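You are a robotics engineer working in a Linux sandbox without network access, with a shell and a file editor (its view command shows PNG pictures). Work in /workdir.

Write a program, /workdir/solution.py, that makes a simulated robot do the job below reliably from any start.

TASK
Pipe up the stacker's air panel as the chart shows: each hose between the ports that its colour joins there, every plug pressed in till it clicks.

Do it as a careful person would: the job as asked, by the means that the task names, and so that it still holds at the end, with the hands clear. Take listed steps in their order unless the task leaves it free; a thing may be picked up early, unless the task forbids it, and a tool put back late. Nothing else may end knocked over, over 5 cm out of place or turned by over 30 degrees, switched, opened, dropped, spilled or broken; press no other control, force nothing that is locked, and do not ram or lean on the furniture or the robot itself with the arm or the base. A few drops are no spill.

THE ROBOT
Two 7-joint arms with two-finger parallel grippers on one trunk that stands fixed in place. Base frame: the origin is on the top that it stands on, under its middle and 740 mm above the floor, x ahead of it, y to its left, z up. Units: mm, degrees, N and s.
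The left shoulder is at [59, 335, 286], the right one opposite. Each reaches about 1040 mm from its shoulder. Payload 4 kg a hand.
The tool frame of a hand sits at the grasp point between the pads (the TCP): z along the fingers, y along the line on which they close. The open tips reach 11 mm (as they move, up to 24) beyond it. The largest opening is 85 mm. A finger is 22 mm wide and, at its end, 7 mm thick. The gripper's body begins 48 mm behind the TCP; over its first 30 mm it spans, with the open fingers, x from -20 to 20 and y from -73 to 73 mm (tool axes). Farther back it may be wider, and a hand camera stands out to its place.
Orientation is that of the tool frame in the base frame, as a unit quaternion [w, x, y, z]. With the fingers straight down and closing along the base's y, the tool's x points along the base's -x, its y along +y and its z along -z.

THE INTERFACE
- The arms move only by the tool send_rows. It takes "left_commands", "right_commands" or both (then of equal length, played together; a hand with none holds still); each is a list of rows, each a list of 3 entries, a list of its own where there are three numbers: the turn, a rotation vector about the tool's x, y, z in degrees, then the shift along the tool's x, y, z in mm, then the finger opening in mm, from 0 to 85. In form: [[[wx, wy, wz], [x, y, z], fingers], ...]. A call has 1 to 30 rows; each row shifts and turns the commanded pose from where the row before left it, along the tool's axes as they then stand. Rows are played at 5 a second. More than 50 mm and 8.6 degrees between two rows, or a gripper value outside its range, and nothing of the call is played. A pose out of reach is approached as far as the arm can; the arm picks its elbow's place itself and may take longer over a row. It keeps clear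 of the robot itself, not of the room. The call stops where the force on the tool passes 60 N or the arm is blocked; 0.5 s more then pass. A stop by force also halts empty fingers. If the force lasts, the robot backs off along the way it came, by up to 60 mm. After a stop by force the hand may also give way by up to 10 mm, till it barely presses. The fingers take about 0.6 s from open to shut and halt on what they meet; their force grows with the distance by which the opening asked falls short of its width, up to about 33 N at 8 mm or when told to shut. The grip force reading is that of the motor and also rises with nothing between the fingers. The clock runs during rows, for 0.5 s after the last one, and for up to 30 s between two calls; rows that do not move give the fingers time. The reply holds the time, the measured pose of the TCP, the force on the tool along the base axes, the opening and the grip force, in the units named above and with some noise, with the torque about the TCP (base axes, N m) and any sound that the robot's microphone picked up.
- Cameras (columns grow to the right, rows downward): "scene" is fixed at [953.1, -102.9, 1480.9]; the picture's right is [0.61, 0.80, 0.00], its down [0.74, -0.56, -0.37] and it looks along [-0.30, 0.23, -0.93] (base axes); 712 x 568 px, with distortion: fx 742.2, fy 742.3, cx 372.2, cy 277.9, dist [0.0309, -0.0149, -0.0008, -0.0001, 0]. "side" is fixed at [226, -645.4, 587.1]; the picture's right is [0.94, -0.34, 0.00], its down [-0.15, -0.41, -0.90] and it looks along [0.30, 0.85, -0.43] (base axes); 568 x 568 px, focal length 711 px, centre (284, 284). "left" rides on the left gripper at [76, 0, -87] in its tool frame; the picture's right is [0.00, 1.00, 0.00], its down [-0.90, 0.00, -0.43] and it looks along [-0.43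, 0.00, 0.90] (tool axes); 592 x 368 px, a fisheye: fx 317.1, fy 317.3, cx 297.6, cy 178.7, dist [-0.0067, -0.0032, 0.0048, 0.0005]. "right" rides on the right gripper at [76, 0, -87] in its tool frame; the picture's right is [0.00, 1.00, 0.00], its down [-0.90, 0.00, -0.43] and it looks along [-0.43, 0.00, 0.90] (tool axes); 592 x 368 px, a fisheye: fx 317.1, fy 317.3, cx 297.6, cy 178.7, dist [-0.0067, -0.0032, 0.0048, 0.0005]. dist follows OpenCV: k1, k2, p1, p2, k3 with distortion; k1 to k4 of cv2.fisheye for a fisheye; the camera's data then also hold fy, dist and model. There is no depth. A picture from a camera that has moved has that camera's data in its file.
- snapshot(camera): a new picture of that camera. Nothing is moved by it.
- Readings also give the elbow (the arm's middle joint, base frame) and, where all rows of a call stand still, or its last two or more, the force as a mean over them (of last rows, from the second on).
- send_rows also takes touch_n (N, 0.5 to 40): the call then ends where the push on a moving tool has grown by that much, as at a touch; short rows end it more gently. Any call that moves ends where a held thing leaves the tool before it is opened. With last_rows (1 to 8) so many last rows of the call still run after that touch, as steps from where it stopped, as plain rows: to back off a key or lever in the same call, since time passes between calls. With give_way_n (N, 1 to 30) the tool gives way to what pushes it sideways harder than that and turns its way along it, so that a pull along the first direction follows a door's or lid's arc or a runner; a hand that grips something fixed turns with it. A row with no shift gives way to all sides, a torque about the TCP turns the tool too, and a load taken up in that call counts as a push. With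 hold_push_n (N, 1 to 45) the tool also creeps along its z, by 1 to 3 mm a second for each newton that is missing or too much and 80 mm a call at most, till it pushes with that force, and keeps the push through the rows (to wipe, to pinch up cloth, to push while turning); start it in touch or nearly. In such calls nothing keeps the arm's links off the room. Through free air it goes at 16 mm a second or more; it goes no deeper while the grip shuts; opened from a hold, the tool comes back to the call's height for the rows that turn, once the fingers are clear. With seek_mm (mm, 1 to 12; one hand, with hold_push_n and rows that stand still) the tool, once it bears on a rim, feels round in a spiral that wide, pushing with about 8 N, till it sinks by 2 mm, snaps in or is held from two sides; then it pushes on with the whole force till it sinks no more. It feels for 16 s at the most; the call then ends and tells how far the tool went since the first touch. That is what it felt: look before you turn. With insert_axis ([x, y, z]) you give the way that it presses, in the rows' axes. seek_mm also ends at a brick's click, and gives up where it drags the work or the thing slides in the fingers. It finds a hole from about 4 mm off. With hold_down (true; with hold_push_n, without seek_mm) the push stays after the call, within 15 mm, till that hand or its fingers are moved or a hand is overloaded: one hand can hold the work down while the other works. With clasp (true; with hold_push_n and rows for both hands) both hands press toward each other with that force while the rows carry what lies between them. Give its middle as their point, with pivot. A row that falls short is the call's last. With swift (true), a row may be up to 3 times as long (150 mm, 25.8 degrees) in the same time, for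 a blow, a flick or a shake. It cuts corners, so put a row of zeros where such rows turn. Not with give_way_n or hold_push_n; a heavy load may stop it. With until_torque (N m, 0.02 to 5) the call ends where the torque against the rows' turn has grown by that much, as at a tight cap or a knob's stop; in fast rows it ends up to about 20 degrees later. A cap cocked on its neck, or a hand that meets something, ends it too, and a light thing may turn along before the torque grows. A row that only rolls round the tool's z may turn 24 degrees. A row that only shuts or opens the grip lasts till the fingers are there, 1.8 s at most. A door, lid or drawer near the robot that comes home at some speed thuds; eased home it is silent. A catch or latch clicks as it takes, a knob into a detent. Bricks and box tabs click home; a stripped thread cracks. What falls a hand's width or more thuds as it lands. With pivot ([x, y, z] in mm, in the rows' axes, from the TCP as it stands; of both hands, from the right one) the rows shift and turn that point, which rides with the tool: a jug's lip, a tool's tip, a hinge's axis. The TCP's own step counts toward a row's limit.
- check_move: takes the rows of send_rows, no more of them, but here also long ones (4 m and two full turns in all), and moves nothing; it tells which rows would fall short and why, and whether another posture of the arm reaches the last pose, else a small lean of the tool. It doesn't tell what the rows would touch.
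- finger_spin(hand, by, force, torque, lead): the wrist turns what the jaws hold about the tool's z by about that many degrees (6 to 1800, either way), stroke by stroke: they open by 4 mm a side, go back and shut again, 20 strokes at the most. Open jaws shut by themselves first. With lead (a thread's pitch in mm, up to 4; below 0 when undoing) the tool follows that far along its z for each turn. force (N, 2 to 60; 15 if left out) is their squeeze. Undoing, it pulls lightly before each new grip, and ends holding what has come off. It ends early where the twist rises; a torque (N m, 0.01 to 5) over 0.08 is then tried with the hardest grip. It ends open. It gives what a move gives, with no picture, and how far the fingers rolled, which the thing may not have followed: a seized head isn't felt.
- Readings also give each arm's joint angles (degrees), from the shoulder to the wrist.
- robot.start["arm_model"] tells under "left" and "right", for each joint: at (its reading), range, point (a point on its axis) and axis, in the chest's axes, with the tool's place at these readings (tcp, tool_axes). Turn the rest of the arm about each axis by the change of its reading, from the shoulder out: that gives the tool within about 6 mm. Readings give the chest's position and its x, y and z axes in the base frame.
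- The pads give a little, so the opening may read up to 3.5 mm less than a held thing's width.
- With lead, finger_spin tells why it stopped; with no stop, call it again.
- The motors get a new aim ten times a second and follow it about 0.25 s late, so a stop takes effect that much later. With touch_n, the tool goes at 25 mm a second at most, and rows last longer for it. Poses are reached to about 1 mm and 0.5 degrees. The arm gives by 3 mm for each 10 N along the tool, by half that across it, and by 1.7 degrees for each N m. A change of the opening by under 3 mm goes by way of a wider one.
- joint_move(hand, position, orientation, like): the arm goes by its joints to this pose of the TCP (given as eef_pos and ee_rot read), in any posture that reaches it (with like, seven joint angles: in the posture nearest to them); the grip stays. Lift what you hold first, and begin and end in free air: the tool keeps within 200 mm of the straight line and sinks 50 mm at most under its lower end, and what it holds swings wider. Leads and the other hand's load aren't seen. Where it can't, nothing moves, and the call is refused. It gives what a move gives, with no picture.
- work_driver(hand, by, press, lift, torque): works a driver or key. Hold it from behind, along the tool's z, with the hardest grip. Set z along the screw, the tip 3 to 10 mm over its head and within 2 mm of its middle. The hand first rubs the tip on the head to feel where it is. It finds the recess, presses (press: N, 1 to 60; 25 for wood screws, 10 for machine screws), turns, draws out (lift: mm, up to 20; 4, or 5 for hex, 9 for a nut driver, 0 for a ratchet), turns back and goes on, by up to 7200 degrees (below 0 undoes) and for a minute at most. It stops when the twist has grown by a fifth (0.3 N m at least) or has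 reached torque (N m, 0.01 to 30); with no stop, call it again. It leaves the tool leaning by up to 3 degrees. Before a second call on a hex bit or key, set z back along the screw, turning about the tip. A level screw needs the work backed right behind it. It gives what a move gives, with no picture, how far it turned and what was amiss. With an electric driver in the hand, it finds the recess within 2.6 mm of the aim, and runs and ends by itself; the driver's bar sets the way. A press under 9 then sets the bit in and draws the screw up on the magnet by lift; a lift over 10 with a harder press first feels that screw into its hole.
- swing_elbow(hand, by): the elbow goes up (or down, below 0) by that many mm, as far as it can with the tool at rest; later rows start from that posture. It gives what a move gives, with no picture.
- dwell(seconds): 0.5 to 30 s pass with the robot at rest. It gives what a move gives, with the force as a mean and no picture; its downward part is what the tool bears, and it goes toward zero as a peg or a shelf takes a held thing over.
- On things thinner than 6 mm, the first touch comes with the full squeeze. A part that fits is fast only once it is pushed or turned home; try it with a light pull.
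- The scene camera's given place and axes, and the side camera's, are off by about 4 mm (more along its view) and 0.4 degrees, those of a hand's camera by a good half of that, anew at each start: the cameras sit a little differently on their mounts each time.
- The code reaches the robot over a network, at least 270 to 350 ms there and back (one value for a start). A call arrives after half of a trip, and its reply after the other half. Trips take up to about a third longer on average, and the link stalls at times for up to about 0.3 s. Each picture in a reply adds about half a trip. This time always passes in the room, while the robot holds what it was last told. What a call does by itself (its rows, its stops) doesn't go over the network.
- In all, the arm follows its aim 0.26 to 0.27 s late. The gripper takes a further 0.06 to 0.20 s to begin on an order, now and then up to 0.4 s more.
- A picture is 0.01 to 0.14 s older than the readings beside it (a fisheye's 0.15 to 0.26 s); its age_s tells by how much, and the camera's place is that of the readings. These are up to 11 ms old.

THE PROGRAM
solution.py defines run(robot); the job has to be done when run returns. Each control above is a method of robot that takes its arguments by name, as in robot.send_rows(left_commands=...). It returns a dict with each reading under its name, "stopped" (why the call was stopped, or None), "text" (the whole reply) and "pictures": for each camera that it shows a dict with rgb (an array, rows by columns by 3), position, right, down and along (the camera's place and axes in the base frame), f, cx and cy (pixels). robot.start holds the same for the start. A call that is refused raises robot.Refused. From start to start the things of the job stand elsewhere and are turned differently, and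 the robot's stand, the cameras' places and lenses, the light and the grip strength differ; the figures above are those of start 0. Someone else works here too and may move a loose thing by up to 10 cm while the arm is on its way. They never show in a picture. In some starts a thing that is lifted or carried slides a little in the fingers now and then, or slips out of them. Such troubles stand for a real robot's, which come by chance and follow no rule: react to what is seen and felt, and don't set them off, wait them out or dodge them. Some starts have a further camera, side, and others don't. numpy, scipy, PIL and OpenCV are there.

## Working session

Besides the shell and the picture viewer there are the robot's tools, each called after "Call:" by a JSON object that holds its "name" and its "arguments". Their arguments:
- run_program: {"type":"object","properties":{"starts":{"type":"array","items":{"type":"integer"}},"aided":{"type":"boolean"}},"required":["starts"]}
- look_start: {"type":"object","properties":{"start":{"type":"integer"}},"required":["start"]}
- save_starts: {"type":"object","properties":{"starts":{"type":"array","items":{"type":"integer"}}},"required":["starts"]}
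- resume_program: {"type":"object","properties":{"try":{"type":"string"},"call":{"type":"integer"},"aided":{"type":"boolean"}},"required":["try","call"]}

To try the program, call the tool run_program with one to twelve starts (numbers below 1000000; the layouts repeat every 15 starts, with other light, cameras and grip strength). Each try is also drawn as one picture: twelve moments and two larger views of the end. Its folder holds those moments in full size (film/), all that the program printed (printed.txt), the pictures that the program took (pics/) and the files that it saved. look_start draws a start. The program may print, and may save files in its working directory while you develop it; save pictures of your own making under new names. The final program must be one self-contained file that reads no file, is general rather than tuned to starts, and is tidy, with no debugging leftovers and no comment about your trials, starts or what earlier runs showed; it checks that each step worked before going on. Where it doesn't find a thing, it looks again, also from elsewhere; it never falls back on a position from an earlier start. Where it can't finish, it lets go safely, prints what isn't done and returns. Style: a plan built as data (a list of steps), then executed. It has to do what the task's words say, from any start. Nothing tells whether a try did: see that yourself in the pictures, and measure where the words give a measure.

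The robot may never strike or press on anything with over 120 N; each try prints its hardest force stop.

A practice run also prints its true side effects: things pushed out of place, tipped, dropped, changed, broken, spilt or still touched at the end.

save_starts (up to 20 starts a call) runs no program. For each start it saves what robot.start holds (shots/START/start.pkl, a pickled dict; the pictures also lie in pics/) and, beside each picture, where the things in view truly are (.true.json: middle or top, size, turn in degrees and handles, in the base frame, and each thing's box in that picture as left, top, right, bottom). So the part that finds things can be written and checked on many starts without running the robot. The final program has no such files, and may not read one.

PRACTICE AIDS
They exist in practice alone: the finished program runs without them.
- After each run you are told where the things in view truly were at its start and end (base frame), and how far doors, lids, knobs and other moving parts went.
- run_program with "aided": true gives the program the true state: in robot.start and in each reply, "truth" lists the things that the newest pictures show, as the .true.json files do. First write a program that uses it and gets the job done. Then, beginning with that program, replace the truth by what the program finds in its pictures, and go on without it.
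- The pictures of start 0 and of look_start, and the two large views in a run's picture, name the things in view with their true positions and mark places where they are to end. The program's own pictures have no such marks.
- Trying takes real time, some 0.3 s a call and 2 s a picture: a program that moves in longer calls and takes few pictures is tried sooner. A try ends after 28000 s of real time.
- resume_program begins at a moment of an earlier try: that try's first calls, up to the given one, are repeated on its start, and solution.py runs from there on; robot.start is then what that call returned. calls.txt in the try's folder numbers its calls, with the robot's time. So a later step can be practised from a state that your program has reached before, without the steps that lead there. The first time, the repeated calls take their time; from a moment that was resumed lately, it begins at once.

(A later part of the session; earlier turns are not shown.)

```bash
cd /workdir/dev; cat src/00_head.py src/05_things.py src/10_geom.py src/30_room.py
```

```text
"""Pipes up the stacker's air panel as its chart shows.

The panel, the chart and the hoses are found in the pictures.  Each hose is then
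fitted in two steps: one plug is picked off the bench, turned nipple down and
pressed into its port, which leaves the springy hose standing as an arch; the
plug that hangs from the arch is then taken and pressed into the other port.

Units are mm, degrees, N and s; places are in the base frame unless named otherwise.
"""
import contextlib
import functools
import itertools
from dataclasses import dataclass, field, replace

import cv2
import numpy as np
from scipy.optimize import least_squares
from scipy.spatial import ConvexHull, cKDTree
from scipy.spatial.transform import Rotation

UP = np.array([0.0, 0.0, 1.0])
HANDS = ("left", "right")
RNG = np.random.default_rng(1)


def other_hand(hand):
    return HANDS[hand == "left"]


class Setback(Exception):
    """A step did not work; it may be tried again from what is seen now."""


class Unreachable(Setback):
    """An arm has no way to where it should go."""


class Stuck(Setback):
    """Trying again at once would not help."""


class Refusal(Setback):
    """The robot refused a call, and nothing moved."""


# ---------------------------------------------------------------- the things of the job

# The panel's frame lies on the bench under port B: x runs along the valve row from
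# P to D and y from that row toward the cylinders.  A port is given by its mouth.
PORTS = {
    "AIR": (-170.0, 0.0, 62.5), "P": (-90.0, 0.0, 48.5), "A": (-45.0, 0.0, 48.5), "B": (0.0, 0.0, 48.5),
    "C": (45.0, 0.0, 48.5), "D": (90.0, 0.0, 48.5), "IN": (-155.0, 150.0, 58.5), "OUT": (-65.0, 150.0, 58.5),
    "UP": (5.0, 150.0, 58.5), "DOWN": (95.0, 150.0, 58.5)}
BENCH_EDGE, WALL_DISTANCE = -165.0, 490.0  # the edge in front of the valve row; the walls behind and right of B
PANEL_MIDDLE = np.array([-35.0, 75.0, 45.0])
PANEL_BLOCKS = np.array([  # x from, x to, y from, y to, top
    (-212, 142, -58, 208, 6), (-111, 111, -21, 21, 35), (-62, 92, 21, 75, 38), (-193, -151, -21, 73, 49),
    (-173, -55, 132, 168, 45), (-11, 107, 132, 168, 45), (-200, 134, 143, 157, 33)], float)

# The chart's frame lies on the bench under the middle of its lower edge, x to the right.
# Its dots are given to the right and up its leaning face.
CHART_DOTS = {
    "AIR": (-159, 70), "P": (-68, 70), "A": (-17, 70), "B": (34, 70), "C": (85, 70), "D": (136, 70),
    "IN": (-140, 216), "OUT": (-39, 216), "UP": (40, 216), "DOWN": (141, 216)}
CHART_HALF_WIDTH, CHART_DEPTH, CHART_HEIGHT, CHART_SLOPE = 210.0, 195.0, 266.0, np.radians(61)
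CHART_FACE = np.array([[1, 0, 0], [0, np.cos(CHART_SLOPE), np.sin(CHART_SLOPE)]])

COLOURS = ("blue", "green", "yellow", "red", "black")

# A plug is given by the middle of its coloured sleeve and its axis toward the nipple.
SLEEVE_RADIUS, SLEEVE_HALF = 8.0, 13.0
NIPPLE_LENGTH, FERRULE_LENGTH = 12.0, 9.0
HOSE_RADIUS, HOSE_LENGTH = 3.0, 380.0
ARCH_SPAN = 73.0  # how far beside a seated plug the hose sets its other plug down


# ---------------------------------------------------------------- geometry

def norm(v):
    return np.linalg.norm(v, axis=-1)


def unit(v):
    v = np.asarray(v, float)
    return v / (norm(v)[..., None] + 1e-12)


def dot(a, b):
    return (a * b).sum(-1)


def heading(degrees):
    """Level unit vectors at these compass angles."""
    a = np.radians(degrees)
    return np.stack([np.cos(a), np.sin(a), np.zeros_like(a)], -1)


def bearing(v):
    return np.degrees(np.arctan2(v[..., 1], v[..., 0]))


def wrap(degrees):
    return (degrees + 180.0) % 360.0 - 180.0


def angle_between(a, b):
    return np.degrees(np.arccos(np.clip(dot(unit(a), unit(b)), -1, 1)))


def frame(z, x):
    """Rotation matrices with this z axis and their x axis as near to x as can be."""
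    z, x = np.broadcast_arrays(unit(z), np.asarray(x, float))
    x = unit(x - dot(x, z)[..., None] * z)
    return np.stack([x, np.cross(z, x), z], -1)


def turn(rotvec):
    """Rotation matrices for rotation vectors in degrees."""
    v = np.asarray(rotvec, float)
    return Rotation.from_rotvec(v.reshape(-1, 3), degrees=True).as_matrix().reshape(v.shape + (3,))


def turn_of(R):
    """Rotation vectors in degrees for rotation matrices."""
    return Rotation.from_matrix(R.reshape(-1, 3, 3)).as_rotvec(degrees=True).reshape(R.shape[:-1])


def apply(R, v):
    return (R @ np.asarray(v, float)[..., None])[..., 0]


def transposed(R):
    return np.swapaxes(R, -1, -2)


def ramp(x, low, high):
    return np.clip((x - low) / (high - low), 0, 1)


def grid(*axes):
    """Every combination of the axes' values, as one flat array for each axis."""
    return [g.ravel() for g in np.meshgrid(*axes, indexing="ij")]


def line(a, b, n):
    return np.linspace(np.asarray(a, float), np.asarray(b, float), n)


@dataclass
class Pose:
    """A place and its axes; both may carry leading dimensions for many poses at once."""
    p: np.ndarray
    R: np.ndarray

    def __getitem__(self, i):
        return Pose(self.p[i], self.R[i])

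    def __mul__(self, other):
        return Pose(self.p + apply(self.R, other.p), self.R @ other.R)

    @staticmethod
    def joined(poses):
        return Pose(np.concatenate([np.reshape(pose.p, (-1, 3)) for pose in poses]),
                    np.concatenate([np.reshape(pose.R, (-1, 3, 3)) for pose in poses]))

    def inverse(self):
        return Pose(-apply(transposed(self.R), self.p), transposed(self.R))

    def points(self, local):
        return np.asarray(local, float) @ transposed(self.R) + (self.p[..., None, :] if self.p.ndim > 1 else self.p)

    def local(self, points):
        return (np.asarray(points, float) - self.p) @ self.R

    def shifted(self, by):
        p = self.p + by
        return Pose(p, np.broadcast_to(self.R, p.shape + (3,)))

    def backed(self, by):
        return self.shifted(-by * self.R[..., 2])

    def toward(self, other, share):
        """The poses at these shares of the straight way to the other."""
        share = np.asarray(share, float)[..., None]
        return Pose(self.p + share * (other.p - self.p), self.R @ turn(share * turn_of(self.R.T @ other.R)))


def steps_through(poses, mm, degrees):
    """The straight way from pose to pose in steps no longer than this, beginning with the first pose."""
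    ways = [poses[0]]
    for a, b in itertools.pairwise(poses):
        count = int(max(1, np.ceil(norm(b.p - a.p) / mm), np.ceil(norm(turn_of(a.R.T @ b.R)) / degrees)))
        ways.append(a.toward(b, np.arange(1, count + 1) / count))
    return Pose.joined(ways)


def level_pose(x, y, yaw):
    return Pose(np.array([x, y, 0.0]), turn([0, 0, yaw]))


def small_pose(six):
    """The pose for a shift followed by a rotation vector."""
    return Pose(six[:3], turn(six[3:]))


def anneal(score, start, spread, rounds=12, size=120):
    """The parameters with the highest score, by drawing ever closer round the best so far."""
    mean, root = np.array(start, float), np.diag(np.asarray(spread, float))
    best, best_score = mean, -np.inf
    for _ in range(rounds):
        trial = mean + RNG.standard_normal((size, len(mean))) @ root.T
        trial[0], trial[1] = best, mean
        scores = score(trial)
        order = np.argsort(-scores)[:size // 6]
        best, best_score = trial[order[0]], scores[order[0]]
        away = trial[order] - mean
        root = np.linalg.cholesky(0.75 * away.T @ away / len(order) + 0.25 * root @ root.T)
        mean = trial[order].mean(0)
    return best, best_score


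# ---------------------------------------------------------------- hoses, and what must not be hit

@dataclass(eq=False)
class Plug:
    """A plug by the middle of its sleeve and its axis toward the nipple."""
    colour: str
    middle: np.ndarray
    axis: np.ndarray
    match: float = 0.0      # how well it explains the pictures, about 1 at best
    port: str = None        # where it is seated
    views: list = ()        # the hand pictures that it was measured in, the newest last
    misfit: float = 0.0     # of its edges in these
    agreed: bool = False    # whether each of them bears it out
    flat: bool = False      # whether it was measured as lying flat

    def at(self, along):
        return self.middle + np.multiply.outer(along, self.axis)

    @property
    def lying(self):
        return abs(self.axis[2]) < 0.6

    def frames(self, rolls):
        """Poses with z toward the nipple: x is up at roll 0 if it lies, or at that compass angle if it stands."""
        R = frame(self.axis, UP if self.lying else [1, 0, 0]) @ spin(UP, -np.asarray(rolls, float))
        return Pose(np.broadcast_to(self.middle, R.shape[:-1]), R)


GUESSED = 0.5  # the match of a plug that is only expected to be somewhere


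def apart(plugs, gap=14.0):
    """These plugs without those that are about where an earlier one is."""
    kept = []
    for plug in plugs:
        if all(norm(plug.middle - other.middle) > gap for other in kept):
            kept.append(plug)
    return kept


def hose_curves(a, b, sways, count=48):
    """Points along a hose from plug a to plug b; each sway shifts the two handles of its curve."""
    t = np.linspace(0, 1, count)[:, None]
    near, far = 3 * t * (1 - t) ** 2, 3 * t * t * (1 - t)
    back = -SLEEVE_HALF - FERRULE_LENGTH
    chord = ((1 - t) ** 3 + near) * a.at(back) + (far + t ** 3) * b.at(back)
    chord = chord + near * sways[:, None, 0] + far * sways[:, None, 1]
    rise = -near * a.axis - far * b.axis
    handle = np.full((len(sways), 1, 1), 200.0)
    for _ in range(4):
        length = norm(np.diff(chord + handle * rise, axis=1)).sum(1)
        handle = np.clip(handle + (HOSE_LENGTH - length[:, None, None]) / 1.4, 20, 300)
    return np.maximum(chord + handle * rise, [-np.inf, -np.inf, HOSE_RADIUS])


@dataclass
class Hose:
    colour: str
    plugs: list = field(default_factory=list)
    ports: list = ()  # those that it is to join
    sway: np.ndarray = field(default_factory=lambda: np.zeros((2, 3)))

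    @property
    def seated(self):
        return [plug for plug in self.plugs if plug.port]

    @property
    def loose(self):
        return [plug for plug in self.plugs if not plug.port]

    def other(self, plug):
        return next((p for p in self.plugs if p is not plug), None)

    def side(self, plug):
        """1 if the hose turns right as it leaves this lying plug, seen from the nipple and from above; else 0."""
        return int(len(self.plugs) == 2 and plug.frames(0).local(self.other(plug).middle)[1] < 0)

    def curve(self):
        """Points along it; only up from its port if it has one and the other plug is unknown."""
        if len(self.plugs) == 2:
            return hose_curves(*self.plugs, self.sway[None])[0]
        return self.seated[0].at(-np.arange(22, 180, 8)) if self.seated else np.zeros((0, 3))

    def beads(self, but=None):
        """Rows of (x, y, z, stiffness, berth) that outline it, leaving out one plug and the hose next to that.

        The berth is the room to leave round a hose that is plugged in, and below zero for other beads.
        """
        curve = self.curve()
        stiffness, kept, rows = np.ones(len(curve)), np.ones(len(curve), bool), []
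        berth = np.full(len(curve), -1.0 if not self.seated else 0.0 if but else 20.0 if len(self.plugs) == 2 else 90.0)
        for plug in self.plugs:
            away = norm(curve - plug.middle)
            if plug is but:
                kept &= away > 60
                continue
            firm = 8.0 if plug.port else 3.0
            along, angle = grid([-19, -10, -3, 4, 11], np.arange(0, 360, 60))
            ring = (heading(angle) * np.where(along < -SLEEVE_HALF, 2, 5)[:, None]) @ plug.frames(0).R.T
            rows.append(np.hstack([plug.at(along) + ring, np.tile([firm, -1.0], (len(ring), 1))]))
            stiffness = np.maximum(stiffness, firm * ramp(away, 75, 20))
            berth *= 0.3 + 0.7 * ramp(away, 40, 150)
        return np.concatenate(rows + [np.column_stack([curve, stiffness, berth])[kept], np.zeros((0, 5))])


class Cloud:
    """Beads as thick as a hose, and the cost of coming near them."""

    def __init__(self, *beads):
        self.beads = np.concatenate([[[0, 0, -1e3, 0, 0]], *beads])
        self.tree = cKDTree(self.beads[:, :3])
        self.arches = np.float32(self.beads[self.beads[:, 4] >= 0][::2])

    def cost(self, points, radii, wanted):
        """For sets of spheres along the last axis: about 1 for a touch of a soft hose."""
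        far = np.max(radii) + wanted + HOSE_RADIUS
        gap, index = np.full(points.shape[:-1], np.inf), np.zeros(points.shape[:-1], int)
        if len(self.beads) > 1:
            near = ((points > self.beads[1:, :3].min(0) - far) & (points < self.beads[1:, :3].max(0) + far)).all(-1)
            gap[near], index[near] = self.tree.query(points[near], distance_upper_bound=far)
        return (self.beads[index % len(self.beads), 3] * shortfall(gap - radii - HOSE_RADIUS, wanted)).max(-1)

    def hurdle(self, a, b):
        """The height of the plugged-in hoses that stand across the line between two places."""
        flat = np.array([1, 1, 0])
        return self.arches[capsule_gap(self.arches[:, :3] * flat, a * flat, b * flat, 10) < 0, 2].max(initial=0)

    def clearance(self, tools):
        """How far the hand's hull stays outside the berths of the hoses that are plugged in."""
        normals = np.float32(HAND_HULL[:, :3] @ transposed(tools.R))
        offsets = np.float32(HAND_HULL[:, 3] - apply(normals, tools.p))
        return ((normals @ self.arches[:, :3].T + offsets[..., None]).max(-2) - self.arches[:, 4]).min(-1)


def snag_cost(clearance):
    """A hose that the hand only brushes slides off again; one that gets deep in may catch and pull its plugs out."""
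    return np.maximum(0, -clearance / 16) ** 3


def shortfall(gap, wanted):
    """Zero for a gap as wide as wanted, one for a touch, and more beyond."""
    return np.maximum(0, 1 - gap / wanted) ** 2


def capsule_gap(points, a, b, radius):
    share = np.clip((points - a) @ (b - a) / ((b - a) @ (b - a)), 0, 1)
    return norm(points - a - share[..., None] * (b - a)) - radius


class Room:
    """All that is known of the surroundings, with distances to it."""

    def __init__(self):
        self.panel = None
        self.chart = None
        self.hoses = {colour: Hose(colour) for colour in COLOURS}
        self.robot = []  # capsules of the mast, the arms' feet and the resting arm
        self.area = None  # the hull round the panel and the hoses: the bench is free of other things there

    def claim(self, points):
        """Adds these places to the work area."""
        known = [] if self.area is None else [self.area.points[self.area.vertices]]
        self.area = ConvexHull(np.concatenate(known + [np.reshape(points, (-1, 3))[:, :2]]))

    def outside(self, points):
        """How far these places are outside the work area."""
        if self.area is None:
            return np.full(points.shape[:-1], np.inf)
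        return (points[..., :2] @ self.area.equations[:, :2].T + self.area.equations[:, 2]).max(-1)

    def port(self, name):
        return self.panel.points(PORTS[name])

    def seated(self, colour, port):
        """The plug as it sits in this port."""
        return Plug(colour, self.port(port) + SLEEVE_HALF * UP, -UP, 1.0, port)

    def cloud(self, but=None):
        """All hoses but the one of this colour."""
        return Cloud(*(hose.beads() for hose in self.hoses.values() if hose.colour != but))

    def edge_gap(self, points):
        """How far these places are inside the bench's front edge."""
        return self.panel.local(points)[..., 1] - BENCH_EDGE

    def may_hold_plug(self, points):
        """Whether these places are on or over the bench, within reach and not inside anything."""
        inside = (self.edge_gap(points) > -40) & (self.panel.local(points)[..., :2].max(-1) < WALL_DISTANCE)
        free = (self.bench_gap(points + 8 * UP) > 4) & (self.chart is None or self.chart_gap(points) > 0)
        return inside & free & (norm(points) < 1200)

    def bench_gap(self, points):
        """Distances to the bench top and the panel."""
        gap = points[..., 2].copy()
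        if self.panel is not None:
            near = (gap < 130) & (norm(points[..., :2] - self.panel.points(PANEL_MIDDLE)[:2]) < 300)
            x, y, z = self.panel.local(points[near]).astype(np.float32).T[..., None]
            b, ports = np.float32(PANEL_BLOCKS.T), np.float32(list(PORTS.values())).T
            flat = np.hypot(np.maximum(0, np.maximum(b[0] - x, x - b[1])), np.maximum(0, np.maximum(b[2] - y, y - b[3])))
            flat = np.hstack([flat, np.maximum(0, np.hypot(x - ports[0], y - ports[1]) - 9)])
            over = z - np.append(b[4], ports[2])
            gap[near] = np.minimum(gap[near], np.where(flat > 0, np.hypot(flat, np.maximum(over, 0)), over).min(-1))
        return gap

    def ground(self, points):
        """The height of whatever is under a plug that stands at these places."""
        x, y, _ = np.moveaxis(self.panel.local(points), -1, 0)[..., None]
        b = PANEL_BLOCKS.T
        return (b[4] * ((x > b[0] - 4) & (x < b[1] + 4) & (y > b[2] - 4) & (y < b[3] + 4))).max(-1)

    def chart_gap(self, points):
        """Distances to the chart's easel; until it is found, to all places where it could stand."""
        if self.chart is not None:
            foot, half = self.chart, CHART_HALF_WIDTH
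        else:
            foot, half = Pose(self.panel.points([0, 225, 0]), self.panel.R), 340
        x, y, z = np.moveaxis(foot.local(points), -1, 0)
        faces = np.stack([np.maximum(z * np.cos(CHART_SLOPE) - y * np.sin(CHART_SLOPE), z - CHART_HEIGHT),
                          np.abs(x) - half, y - CHART_DEPTH], -1)
        return norm(np.maximum(faces, 0)) + np.minimum(faces.max(-1), 0)

    def far_gap(self, points):
        """Distances to the things that are to be given a wide berth."""
        gaps = [capsule_gap(points, *capsule) for capsule in self.robot]
        if self.panel is not None:
            gaps += [self.chart_gap(points), WALL_DISTANCE - self.panel.local(points)[..., :2].max(-1)]
        return np.min(gaps, 0)
```

```bash
cd /workdir/dev; cat src/70_plan.py | head -330
```

```text
# ---------------------------------------------------------------- choosing how to hold and seat a plug

TILTS = np.arange(35.0, 76.0, 10.0)   # of the fingers toward the nipple, from square to the plug
PICK_TILTS = 3                        # of these, so many suit a plug that lies on the bench
ROLLS = np.arange(0.0, 360.0, 15.0)   # the sides of a plug that the hand may come from
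BENDS = (-102.0, 102.0)               # from that side round to the other plug, as a hose hangs if it isn't twisted
NARROW_OPENING, OPENING, WIDE_OPENING = 23.0, 32.0, 48.0
HOVER = NIPPLE_LENGTH + 12.0          # over its seat, where a plug is looked at once more
LIFT = 125.0                          # at which a hose held by one plug hangs free of the bench
HURDLE_GAPS = np.array([12, 30, 55])  # by which a plug's middle may pass over another hose
HASTES = np.array([1, 0.45, 2.2])     # for a plug that turns evenly, early or late on its way
STAGING_COST = 14.0                   # of laying a hose out anew before it is picked up
PAUSE_COST = 3.0                      # of leaving a hose half fitted for a while
HAND_COSTS = np.array([0.0, 2.0])


def grip_pose(tilt, depth, side=1, back=0.0):
    """The tool in a plug's frame; side 1 has the camera at the nipple's end.

    The pads' tips go this deep past the axis and stay 4 mm short of the port, or that much farther back.
    """
    t = np.radians(np.asarray(tilt, float))[..., None]
    z, along = np.cos(t) * [-1, 0, 0] + np.sin(t) * UP, np.sin(t) * [1, 0, 0] + np.cos(t) * UP
    place = np.where(t < 0, -2.0, SLEEVE_HALF - 4 - 22 * np.cos(t)).clip(-9) - np.asarray(back)[..., None]
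    corner = np.multiply.outer(depth, [-1, 0, 0]) + place * UP
    return Pose(corner + np.where(t < 0, -11, 11) * along - 23.5 * z, frame(z, np.asarray(side)[..., None] * along))


def grip_depth(plug):
    return 7.0 if plug.lying else 9.5


def cheapest(costs, most):
    """The indices of the lowest costs that aren't blocked, lowest first."""
    order = np.argsort(costs, None)[:most]
    return zip(*np.unravel_index(order[costs.ravel()[order] < BLOCKED], costs.shape))


def strain(swing, twist):
    """The cost of swinging an arch round its seated plug, and of turning the other plug beyond that."""
    return 3 * (swing / 100) ** 4 + 3 * (twist / 90) ** 2 + 3 * (twist / 110) ** 6


def at_angles(costs, angles):
    """Costs that are given at even steps round the compass, for these angles."""
    return np.interp(angles, np.linspace(0, 360, len(costs), endpoint=False), costs, period=360)


@dataclass
class Handling:
    """One way to take a plug and bring it somewhere."""
    hand: str
    plug: Plug
    start: Pose             # the plug's frame as it is taken
    grip: Pose              # the tool in that frame
    way: list               # the frames that it then passes in straight lines
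    cost: float
    end: Pose               # the plug's frame where it is let go
    port: str = None        # None if it is only set down elsewhere
    bend: float = 0.0       # for a first plug: the compass angle from its frame's x to the other plug
    prospects: dict = None  # for a first plug, by port: the costs of its rolls and of the other plug's landings
    stands: tuple = None    # postures to come in from, with their costs and tool poses


class Planner:
    """Weighs the ways to hold plugs, by hand, tilt and roll, against what is in the way."""

    def __init__(self, rig, room, pilot):
        self.rig, self.room, self.pilot = rig, room, pilot
        self.shunned = []  # tool poses of handlings that failed
        self.kept = {}
        self.pauses = {}   # for a hose that waits half fitted: its first port, and the hose that is fitted meanwhile

    def hard_cost(self, tools, opening=OPENING):
        """The cost of the hand's nearness to bench, panel, chart and robot."""
        spheres = hand_spheres(opening)
        points = tools.points(spheres[:, :3])
        bench = self.room.bench_gap(points) - spheres[:, 3]
        pads, rest = bench[..., :PADS].min(-1), bench[..., PADS:].min(-1)
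        far = (self.room.far_gap(points) - spheres[:, 3]).min(-1)
        cost = 2 * shortfall(pads, 3) + 10 * shortfall(rest, 14) + 14 * shortfall(far, 45)
        return cost + BLOCKED * ((pads < -1.5) | (rest < 1) | (far < 8))

    @staticmethod
    def soft_cost(tools, cloud, lifts=(45, 90, 145, 205)):
        """The cost of the hand's nearness to hoses at these poses, as it backs off, and above them."""
        spheres = hand_spheres(OPENING)
        ways = [tools.backed(back) for back in (0, 35, 70)] + [tools.shifted(lift * UP) for lift in lifts]
        touch = np.max([cloud.cost(way.points(spheres[:, :3]), spheres[:, 3], 14).clip(0, 30) for way in ways[:4]], 0)
        return touch + snag_cost(np.min([cloud.clearance(way) for way in ways], 0))

    def reach_costs(self, tools):
        """The cost of the best posture of each arm for each pose."""
        costs = np.full((len(HANDS), len(tools.p)), BLOCKED)
        for cost, hand in zip(costs, HANDS):
            index, q = self.rig.arms[hand].postures(tools)
            np.minimum.at(cost, index, self.pilot.posture_cost(hand, q, hoses=False))
            cost += self.stretch_cost(hand, tools, LIFT + 40).clip(0, 15)
        return costs + HAND_COSTS[:, None]

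    def rate(self, tools, own, clouds):
        """Costs by (what is in the way, hand, pose): first what is always there, then each cloud."""
        costs = np.zeros((1 + len(clouds), len(HANDS), len(tools.p)))
        costs[0] = self.hard_cost(tools) + sum(
            8 * shortfall(norm(tools.p - old.p) / 40 + norm(turn_of(old.R.T @ tools.R)) / 50, 1) for old in self.shunned)
        free = np.flatnonzero(costs[0, 0] < BLOCKED)
        costs[0][:, free] += self.reach_costs(tools[free])
        free = np.flatnonzero(costs[0].min(0) < BLOCKED)
        if len(free):
            costs[0][:, free] += self.soft_cost(tools[free], own, [])
            for cost, cloud in zip(costs[1:], clouds):
                cost[:, free] = self.soft_cost(tools[free], cloud)
        return costs

    def holds(self, plug, hose, clouds):
        """The costs of holding this plug of this hose, by (what is in the way, hand, tilt, roll)."""
        tilt, roll = grid(TILTS, ROLLS)
        tools = plug.frames(roll) * grip_pose(tilt, grip_depth(plug))
        costs = self.rate(tools, Cloud(hose.beads(plug)), clouds)
        costs[0] += np.abs(tilt - 52) / 12 + (4 * (wrap(roll) / 15) ** 2 if plug.middle[2] < 20 and plug.lying else 0)
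        return costs.reshape(costs.shape[:2] + (len(TILTS), len(ROLLS)))

    def rough_holds(self, plug, hose):
        """Ways to take a plug, or its hose close to it, only to move it: frames, grips and costs by hand."""
        on_bench = plug.lying and plug.middle[2] < 20
        tilt, side, roll, back = grid([-60, -45, -30, -15, 15, 35, 55], [1, -1], [-12, 0, 12] if on_bench else ROLLS[::2], [0, 18, 38])
        starts, grips = plug.frames(roll), grip_pose(tilt, np.where(back, 5.5 if plug.lying else 8, grip_depth(plug)), side, back)
        costs = self.rate(starts * grips, Cloud(hose.beads(plug)), [self.pilot.cloud]).sum(0)
        costs += np.abs(wrap(roll)) / (4 if on_bench else 40) * plug.lying + 0.5 * (side < 0) + 5 * (back > 0)
        return starts, grips, costs + 20 * ramp(plug.match, 0.65, 0.4)

    def openings(self, hose, plug, tool):
        """The openings with which to try reaching for a plug in turn: a narrow one fits between close neighbours."""
        pads = hand_spheres(OPENING)[:PADS]
        others = Cloud(self.room.cloud(hose.colour).beads, hose.beads(plug))
        crowded = others.cost(tool.points(pads[:, :3]), pads[:, 3], 3) > 1.5
        return [NARROW_OPENING] if crowded else [OPENING, NARROW_OPENING]

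    def hanging(self, seated, azimuth):
        """The hose as it stands when one plug is seated and the arch points this way."""
        place = seated.middle * [1, 1, 0] + ARCH_SPAN * heading(azimuth)
        place = place + (self.room.ground(place) + SLEEVE_HALF + NIPPLE_LENGTH) * UP
        return Hose(seated.colour, [seated, Plug(seated.colour, place, -UP, GUESSED)])

    def landing_costs(self, port):
        """By compass angle from a first plug in this port: the risk that the other one lands on or against something."""
        azimuth, off, span = grid(ROLLS, [-6, 0, 6], ARCH_SPAN + np.array([-9, 0, 9]))
        places = self.room.port(port) * [1, 1, 0] + span[:, None] * heading(azimuth + off) + 31 * UP
        gaps = np.minimum(self.room.bench_gap(places) / 14, self.room.far_gap(places) / 35 + 0.34) - SLEEVE_RADIUS / 14
        return 20 * shortfall(gaps.clip(0), 1).reshape(len(ROLLS), -1).mean(1)

    def load_cost(self, work):
        """A cost for tool poses by what the hose that hangs from the fingers would come near."""
        room, plug_frame = self.room, work.grip.inverse()
        shape = np.array([(0, 25), (0, -60), (3, -120), (10, -175), (35, -195), (55, -160), (65, -100), (72, -40),
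                          (76, 20)]) @ [heading(-work.bend), UP]
        droop = np.array([0, 5, 15, 30, 55, 80, 100, 110, 115])[:, None] * UP

        def cost(tools):
            frames = tools * plug_frame
            points = frames.points(shape) - droop
            gaps = np.minimum(room.bench_gap(points) + 25, room.far_gap(points) - 10).min(-1)
            upset = ramp(frames.R[..., 2, 0], -0.1, -0.7) + ramp(frames.R[..., 2, 2], 0.3, 0.9)
            return (shortfall(gaps.clip(-20), 50) + self.pilot.cloud.cost(points, 20, 35) + 0.7 * upset
                    + 0.6 * ramp(room.edge_gap(points).mean(-1), 90, 0) + 0.15 * ramp(frames.p[..., 2], 150, 500))

        return cost

    def arch(self, colour):
        """The hose as it will stand in the end."""
        return Cloud(Hose(colour, [self.room.seated(colour, port) for port in self.room.hoses[colour].ports]).beads())

    def half_arch(self, colour, port):
        """The hose as it stands with one plug in this port and the other away from the panel's middle."""
        seated = self.room.seated(colour, port)
        return Cloud(self.hanging(seated, bearing(seated.middle - self.room.panel.points(PANEL_MIDDLE))).beads())

    def landed_costs(self, seated, clouds):
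        """The costs of taking a first plug's partner, by (what is in the way, where it lands, hand, tilt, roll)."""
        landings = []
        for azimuth in ROLLS[::2]:
            hose = self.hanging(seated, azimuth)
            costs = self.holds(hose.plugs[1], hose, clouds)
            drop = np.concatenate([hose.curve()[8::2], hose.plugs[1].middle + np.arange(0, 260, 20)[:, None] * UP])
            costs[0] += 12 * shortfall(self.room.far_gap(drop).min(), 45)
            costs[1:] += np.reshape([4 * cloud.cost(drop, 8, 30) for cloud in clouds], (-1, 1, 1, 1))
            landings.append(costs)
        return np.stack(landings, 1)

    def carry_costs(self, a, b, clouds):
        """The costs of bringing that partner to seat b, by (what is in the way, where it lands, hand, tilt, roll, new roll)."""
        share, out = np.array([0.2, 0.5, 0.8]), (b.middle - a.middle) * [1, 1, 0]
        swing = wrap(bearing(out) - ROLLS[::2])[:, None]
        places = (ARCH_SPAN + share * (norm(out) - ARCH_SPAN))[:, None] * heading(ROLLS[::2, None] + share * swing)
        twist = wrap(ROLLS - ROLLS[:, None] - swing[..., None])
        passed = ROLLS[:, None] + np.multiply.outer(share ** HASTES[:, None], swing[..., None] + twist)
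        _, station, landing, _, _ = np.indices(passed.shape, sparse=True)
        passed = np.rint(passed / ROLLS[1]).astype(int) % len(ROLLS)
        held = a.frames(ROLLS) * grip_pose(TILTS[:, None], grip_depth(a))
        costs = []
        for cloud in [Cloud(), *clouds]:
            height = max(130, cloud.hurdle(a.middle, b.middle) + HURDLE_GAPS[0])
            tools = held.shifted(places[:, :, None, None] + (height - a.middle[2]) * UP)
            cost = snag_cost(cloud.clearance(tools)) + [self.stretch_cost(hand, tools, 0) for hand in HANDS]
            costs.append(np.float32(cost.clip(0, 60))[:, landing, station, :, passed].max(1).min(0).transpose(0, 3, 4, 1, 2))
        return np.float32([costs[0] + strain(swing[..., None], twist)[:, None, None]] + [cost - costs[0] for cost in costs[1:]])

    def tables(self, hose, clouds):
        """By first port: the costs of seating the first plug, of taking, carrying and seating the second, and of waiting.

        They are kept while the hoses in the way stay as they are.
        """
        key = (hose.colour, len(self.shunned), *(cloud.arches.tobytes() for cloud in clouds))
        if key not in self.kept:
            self.kept[key] = {}
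            for a, b in itertools.permutations(self.room.seated(hose.colour, port) for port in hose.ports):
                places = a.middle[:2] + ARCH_SPAN * heading(ROLLS)[:, None, :2]
                waiting = [25 * shortfall(norm(places - cloud.arches[:, :2]).min(-1), 130) for cloud in clouds]
                self.kept[key][a.port] = (
                    self.holds(a, Hose(a.colour, [a]), clouds), self.landed_costs(a, clouds), self.carry_costs(a, b, clouds),
                    self.holds(b, Hose(a.colour, [a, b]), clouds), np.array(waiting))

    def prospects(self, tables, present, coming):
        """By first port: the costs of the seating by (hand, tilt, roll), and of all the rest by where the other plug lands.

        Of what is in the way in the tables, some is present all along and some comes between the two plugs.
        """
        result = {}
        for port, (first, *rest, waiting) in tables.items():
            take, carry, second = (np.tensordot([1, *np.add(present, coming)], table, 1) for table in rest)
            finish = (take[..., None] + carry + second[:, :, None]).min((1, 2, 3, 4)).clip(0, 100)
            result[port] = (np.tensordot([1, *present], first, 1),
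                            at_angles(finish, ROLLS) + self.landing_costs(port) + np.dot(coming, waiting))
        return result

    def outlook(self, hose):
        """A hose's prospects as things stand now."""
        port, inner = self.pauses.get(hose.colour, (None, None))
        if inner is None:
            return self.prospects(self.tables(hose, [self.pilot.cloud]), [1], [0])
        prospects = self.prospects(self.tables(hose, [self.pilot.cloud, self.arch(inner)]), [1, 0], [0, 1])
        return {name: (first + 25 * (name != port), finish) for name, (first, finish) in prospects.items()}

    @staticmethod
    def seating_costs(prospects):
        """The cost of the whole hose by (first port, bend, hand, tilt, roll) of the first seating."""
        return np.array([[first + at_angles(finish, ROLLS + bend) for bend in BENDS] for first, finish in prospects.values()])

    def pick_costs(self, hose):
        """The cost of picking a loose hose up, by (bend, hand, tilt), with the plug and roll."""
        costs = np.full((2, len(HANDS), len(TILTS)), BLOCKED)
        choices = np.empty(costs.shape, object)
        for plug in hose.plugs:
            holds = self.holds(plug, hose, [self.room.cloud(hose.colour)]).sum(0) + 20 * ramp(plug.match, 0.65, 0.4)
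            for hand, tilt in np.ndindex(holds.shape[:2]):
                roll = ROLLS[holds[hand, tilt].argmin()]
                side = hose.side(plug)
                if holds[hand, tilt].min() < costs[side, hand, tilt]:
                    costs[side, hand, tilt], choices[side, hand, tilt] = holds[hand, tilt].min(), (plug, roll)
        return costs, choices

    def order(self):
        """The order in which the hoses are least in each other's way, as pairs of a colour and the plugs then seated.

        Of two hoses that cross, one may wait with its first plug seated till the other is in.
        """
        hoses = self.room.hoses
        self.pilot.take_stock()
        arches = {colour: self.arch(colour) for colour in hoses}
        crossing = [(a, b) for a, b in itertools.permutations(hoses, 2) if arches[a].hurdle(*map(self.room.port, hoses[b].ports))]
        things, tables, picks = {}, {}, {}
        for colour, hose in hoses.items():
            things[colour] = {other: arches[other] for other in hoses if other != colour} | {
                port: self.half_arch(a, port) for a, b in crossing if b == colour for port in hoses[a].ports}
            tables[colour] = self.tables(hose, things[colour].values())
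            picks[colour] = np.minimum(self.pick_costs(hose)[0], STAGING_COST + BLOCKED * (TILTS > TILTS[PICK_TILTS - 1]))

        def costs(colour, present, coming=()):
            prospects = self.prospects(tables[colour], *([int(name in names) for name in things[colour]] for names in (present, coming)))
            return dict(zip(prospects, (self.seating_costs(prospects) + picks[colour][..., None]).min((1, 2, 3, 4))))

        @functools.cache
        def rest(done):
            turns = [(min(costs(colour, done).values()), [(colour, 2)], {}) for colour in hoses if colour not in done]
            turns += [(cost + min(costs(b, done | {port}).values()) + PAUSE_COST, [(a, 1), (b, 2), (a, 2)], {a: (port, b)})
                      for a, b in crossing if not done & {a, b} for port, cost in costs(a, done, [b]).items()]
            plans = [(cost + after[0], steps + after[1], pauses | after[2]) for cost, steps, pauses in turns
                     for after in [rest(done | {colour for colour, _ in steps})]]
            return min(plans, key=lambda plan: plan[0], default=(0, [], {}))

        _, steps, self.pauses = rest(frozenset())
        return steps

    def complete(self, option):
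        """Adds to a handling the postures from which the arm can do all of it, and the least cost of these."""
        hand, pilot, arm = option.hand, self.pilot, self.rig.arms[option.hand]
        tool = option.start * option.grip
        q = arm.postures(Pose.joined([tool]))[1]
        if not len(q):
            option.cost = BLOCKED
            return option
        end, costs = pilot.trace(hand, q, [tool] + [pose * option.grip for pose in option.way])
        if option.prospects:
            over, over_costs, _ = self.over(hand, option.end * option.grip)
            costs += (np.abs(end[:, None] - over).max(-1) / 40 + over_costs).min(-1, initial=BLOCKED)
        else:
            leaving = self.ways_out(hand, end, option.way[-1] * option.grip, pilot.cloud)[1]
            costs += leaving.reshape(-1, len(q)).min(0) / 2
        stands, coming, tools = self.ways_out(hand, q, tool, self.room.cloud())
        option.stands = stands, np.resize(costs, len(coming)) + coming / 2 + BLOCKED * (coming >= BLOCKED), tools
        option.cost += (option.stands[1] + 0.2 * pilot.travel_time(hand, option.stands[0])).min()
        return option

    def ways_out(self, hand, q, tool, cloud):
        """The postures out in the open to which these lead in a straight line, their costs and tool poses."""
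        exits = list(self.pilot.exits(hand, tool, cloud))
        traced = [self.pilot.trace(hand, q, [tool, end]) for end, _ in exits]
        return (np.concatenate([ends for ends, _ in traced]),
                np.concatenate([strain + cost for (_, strain), (_, cost) in zip(traced, exits)]),
                Pose.joined([end for end, _ in exits for _ in q]))

    def over(self, hand, tool, lifts=(150, 220, 300)):
        """The postures from which the tool can come straight down to this pose, their costs and tool poses."""
        q = self.rig.arms[hand].postures(Pose.joined([tool]))[1]
        if not len(q):
            return q, np.zeros(0), tool
        tools, postures, costs = [tool], [q], [np.zeros(len(q))]
        for lift in lifts:
            tools.append(tool.shifted(lift * UP))
```

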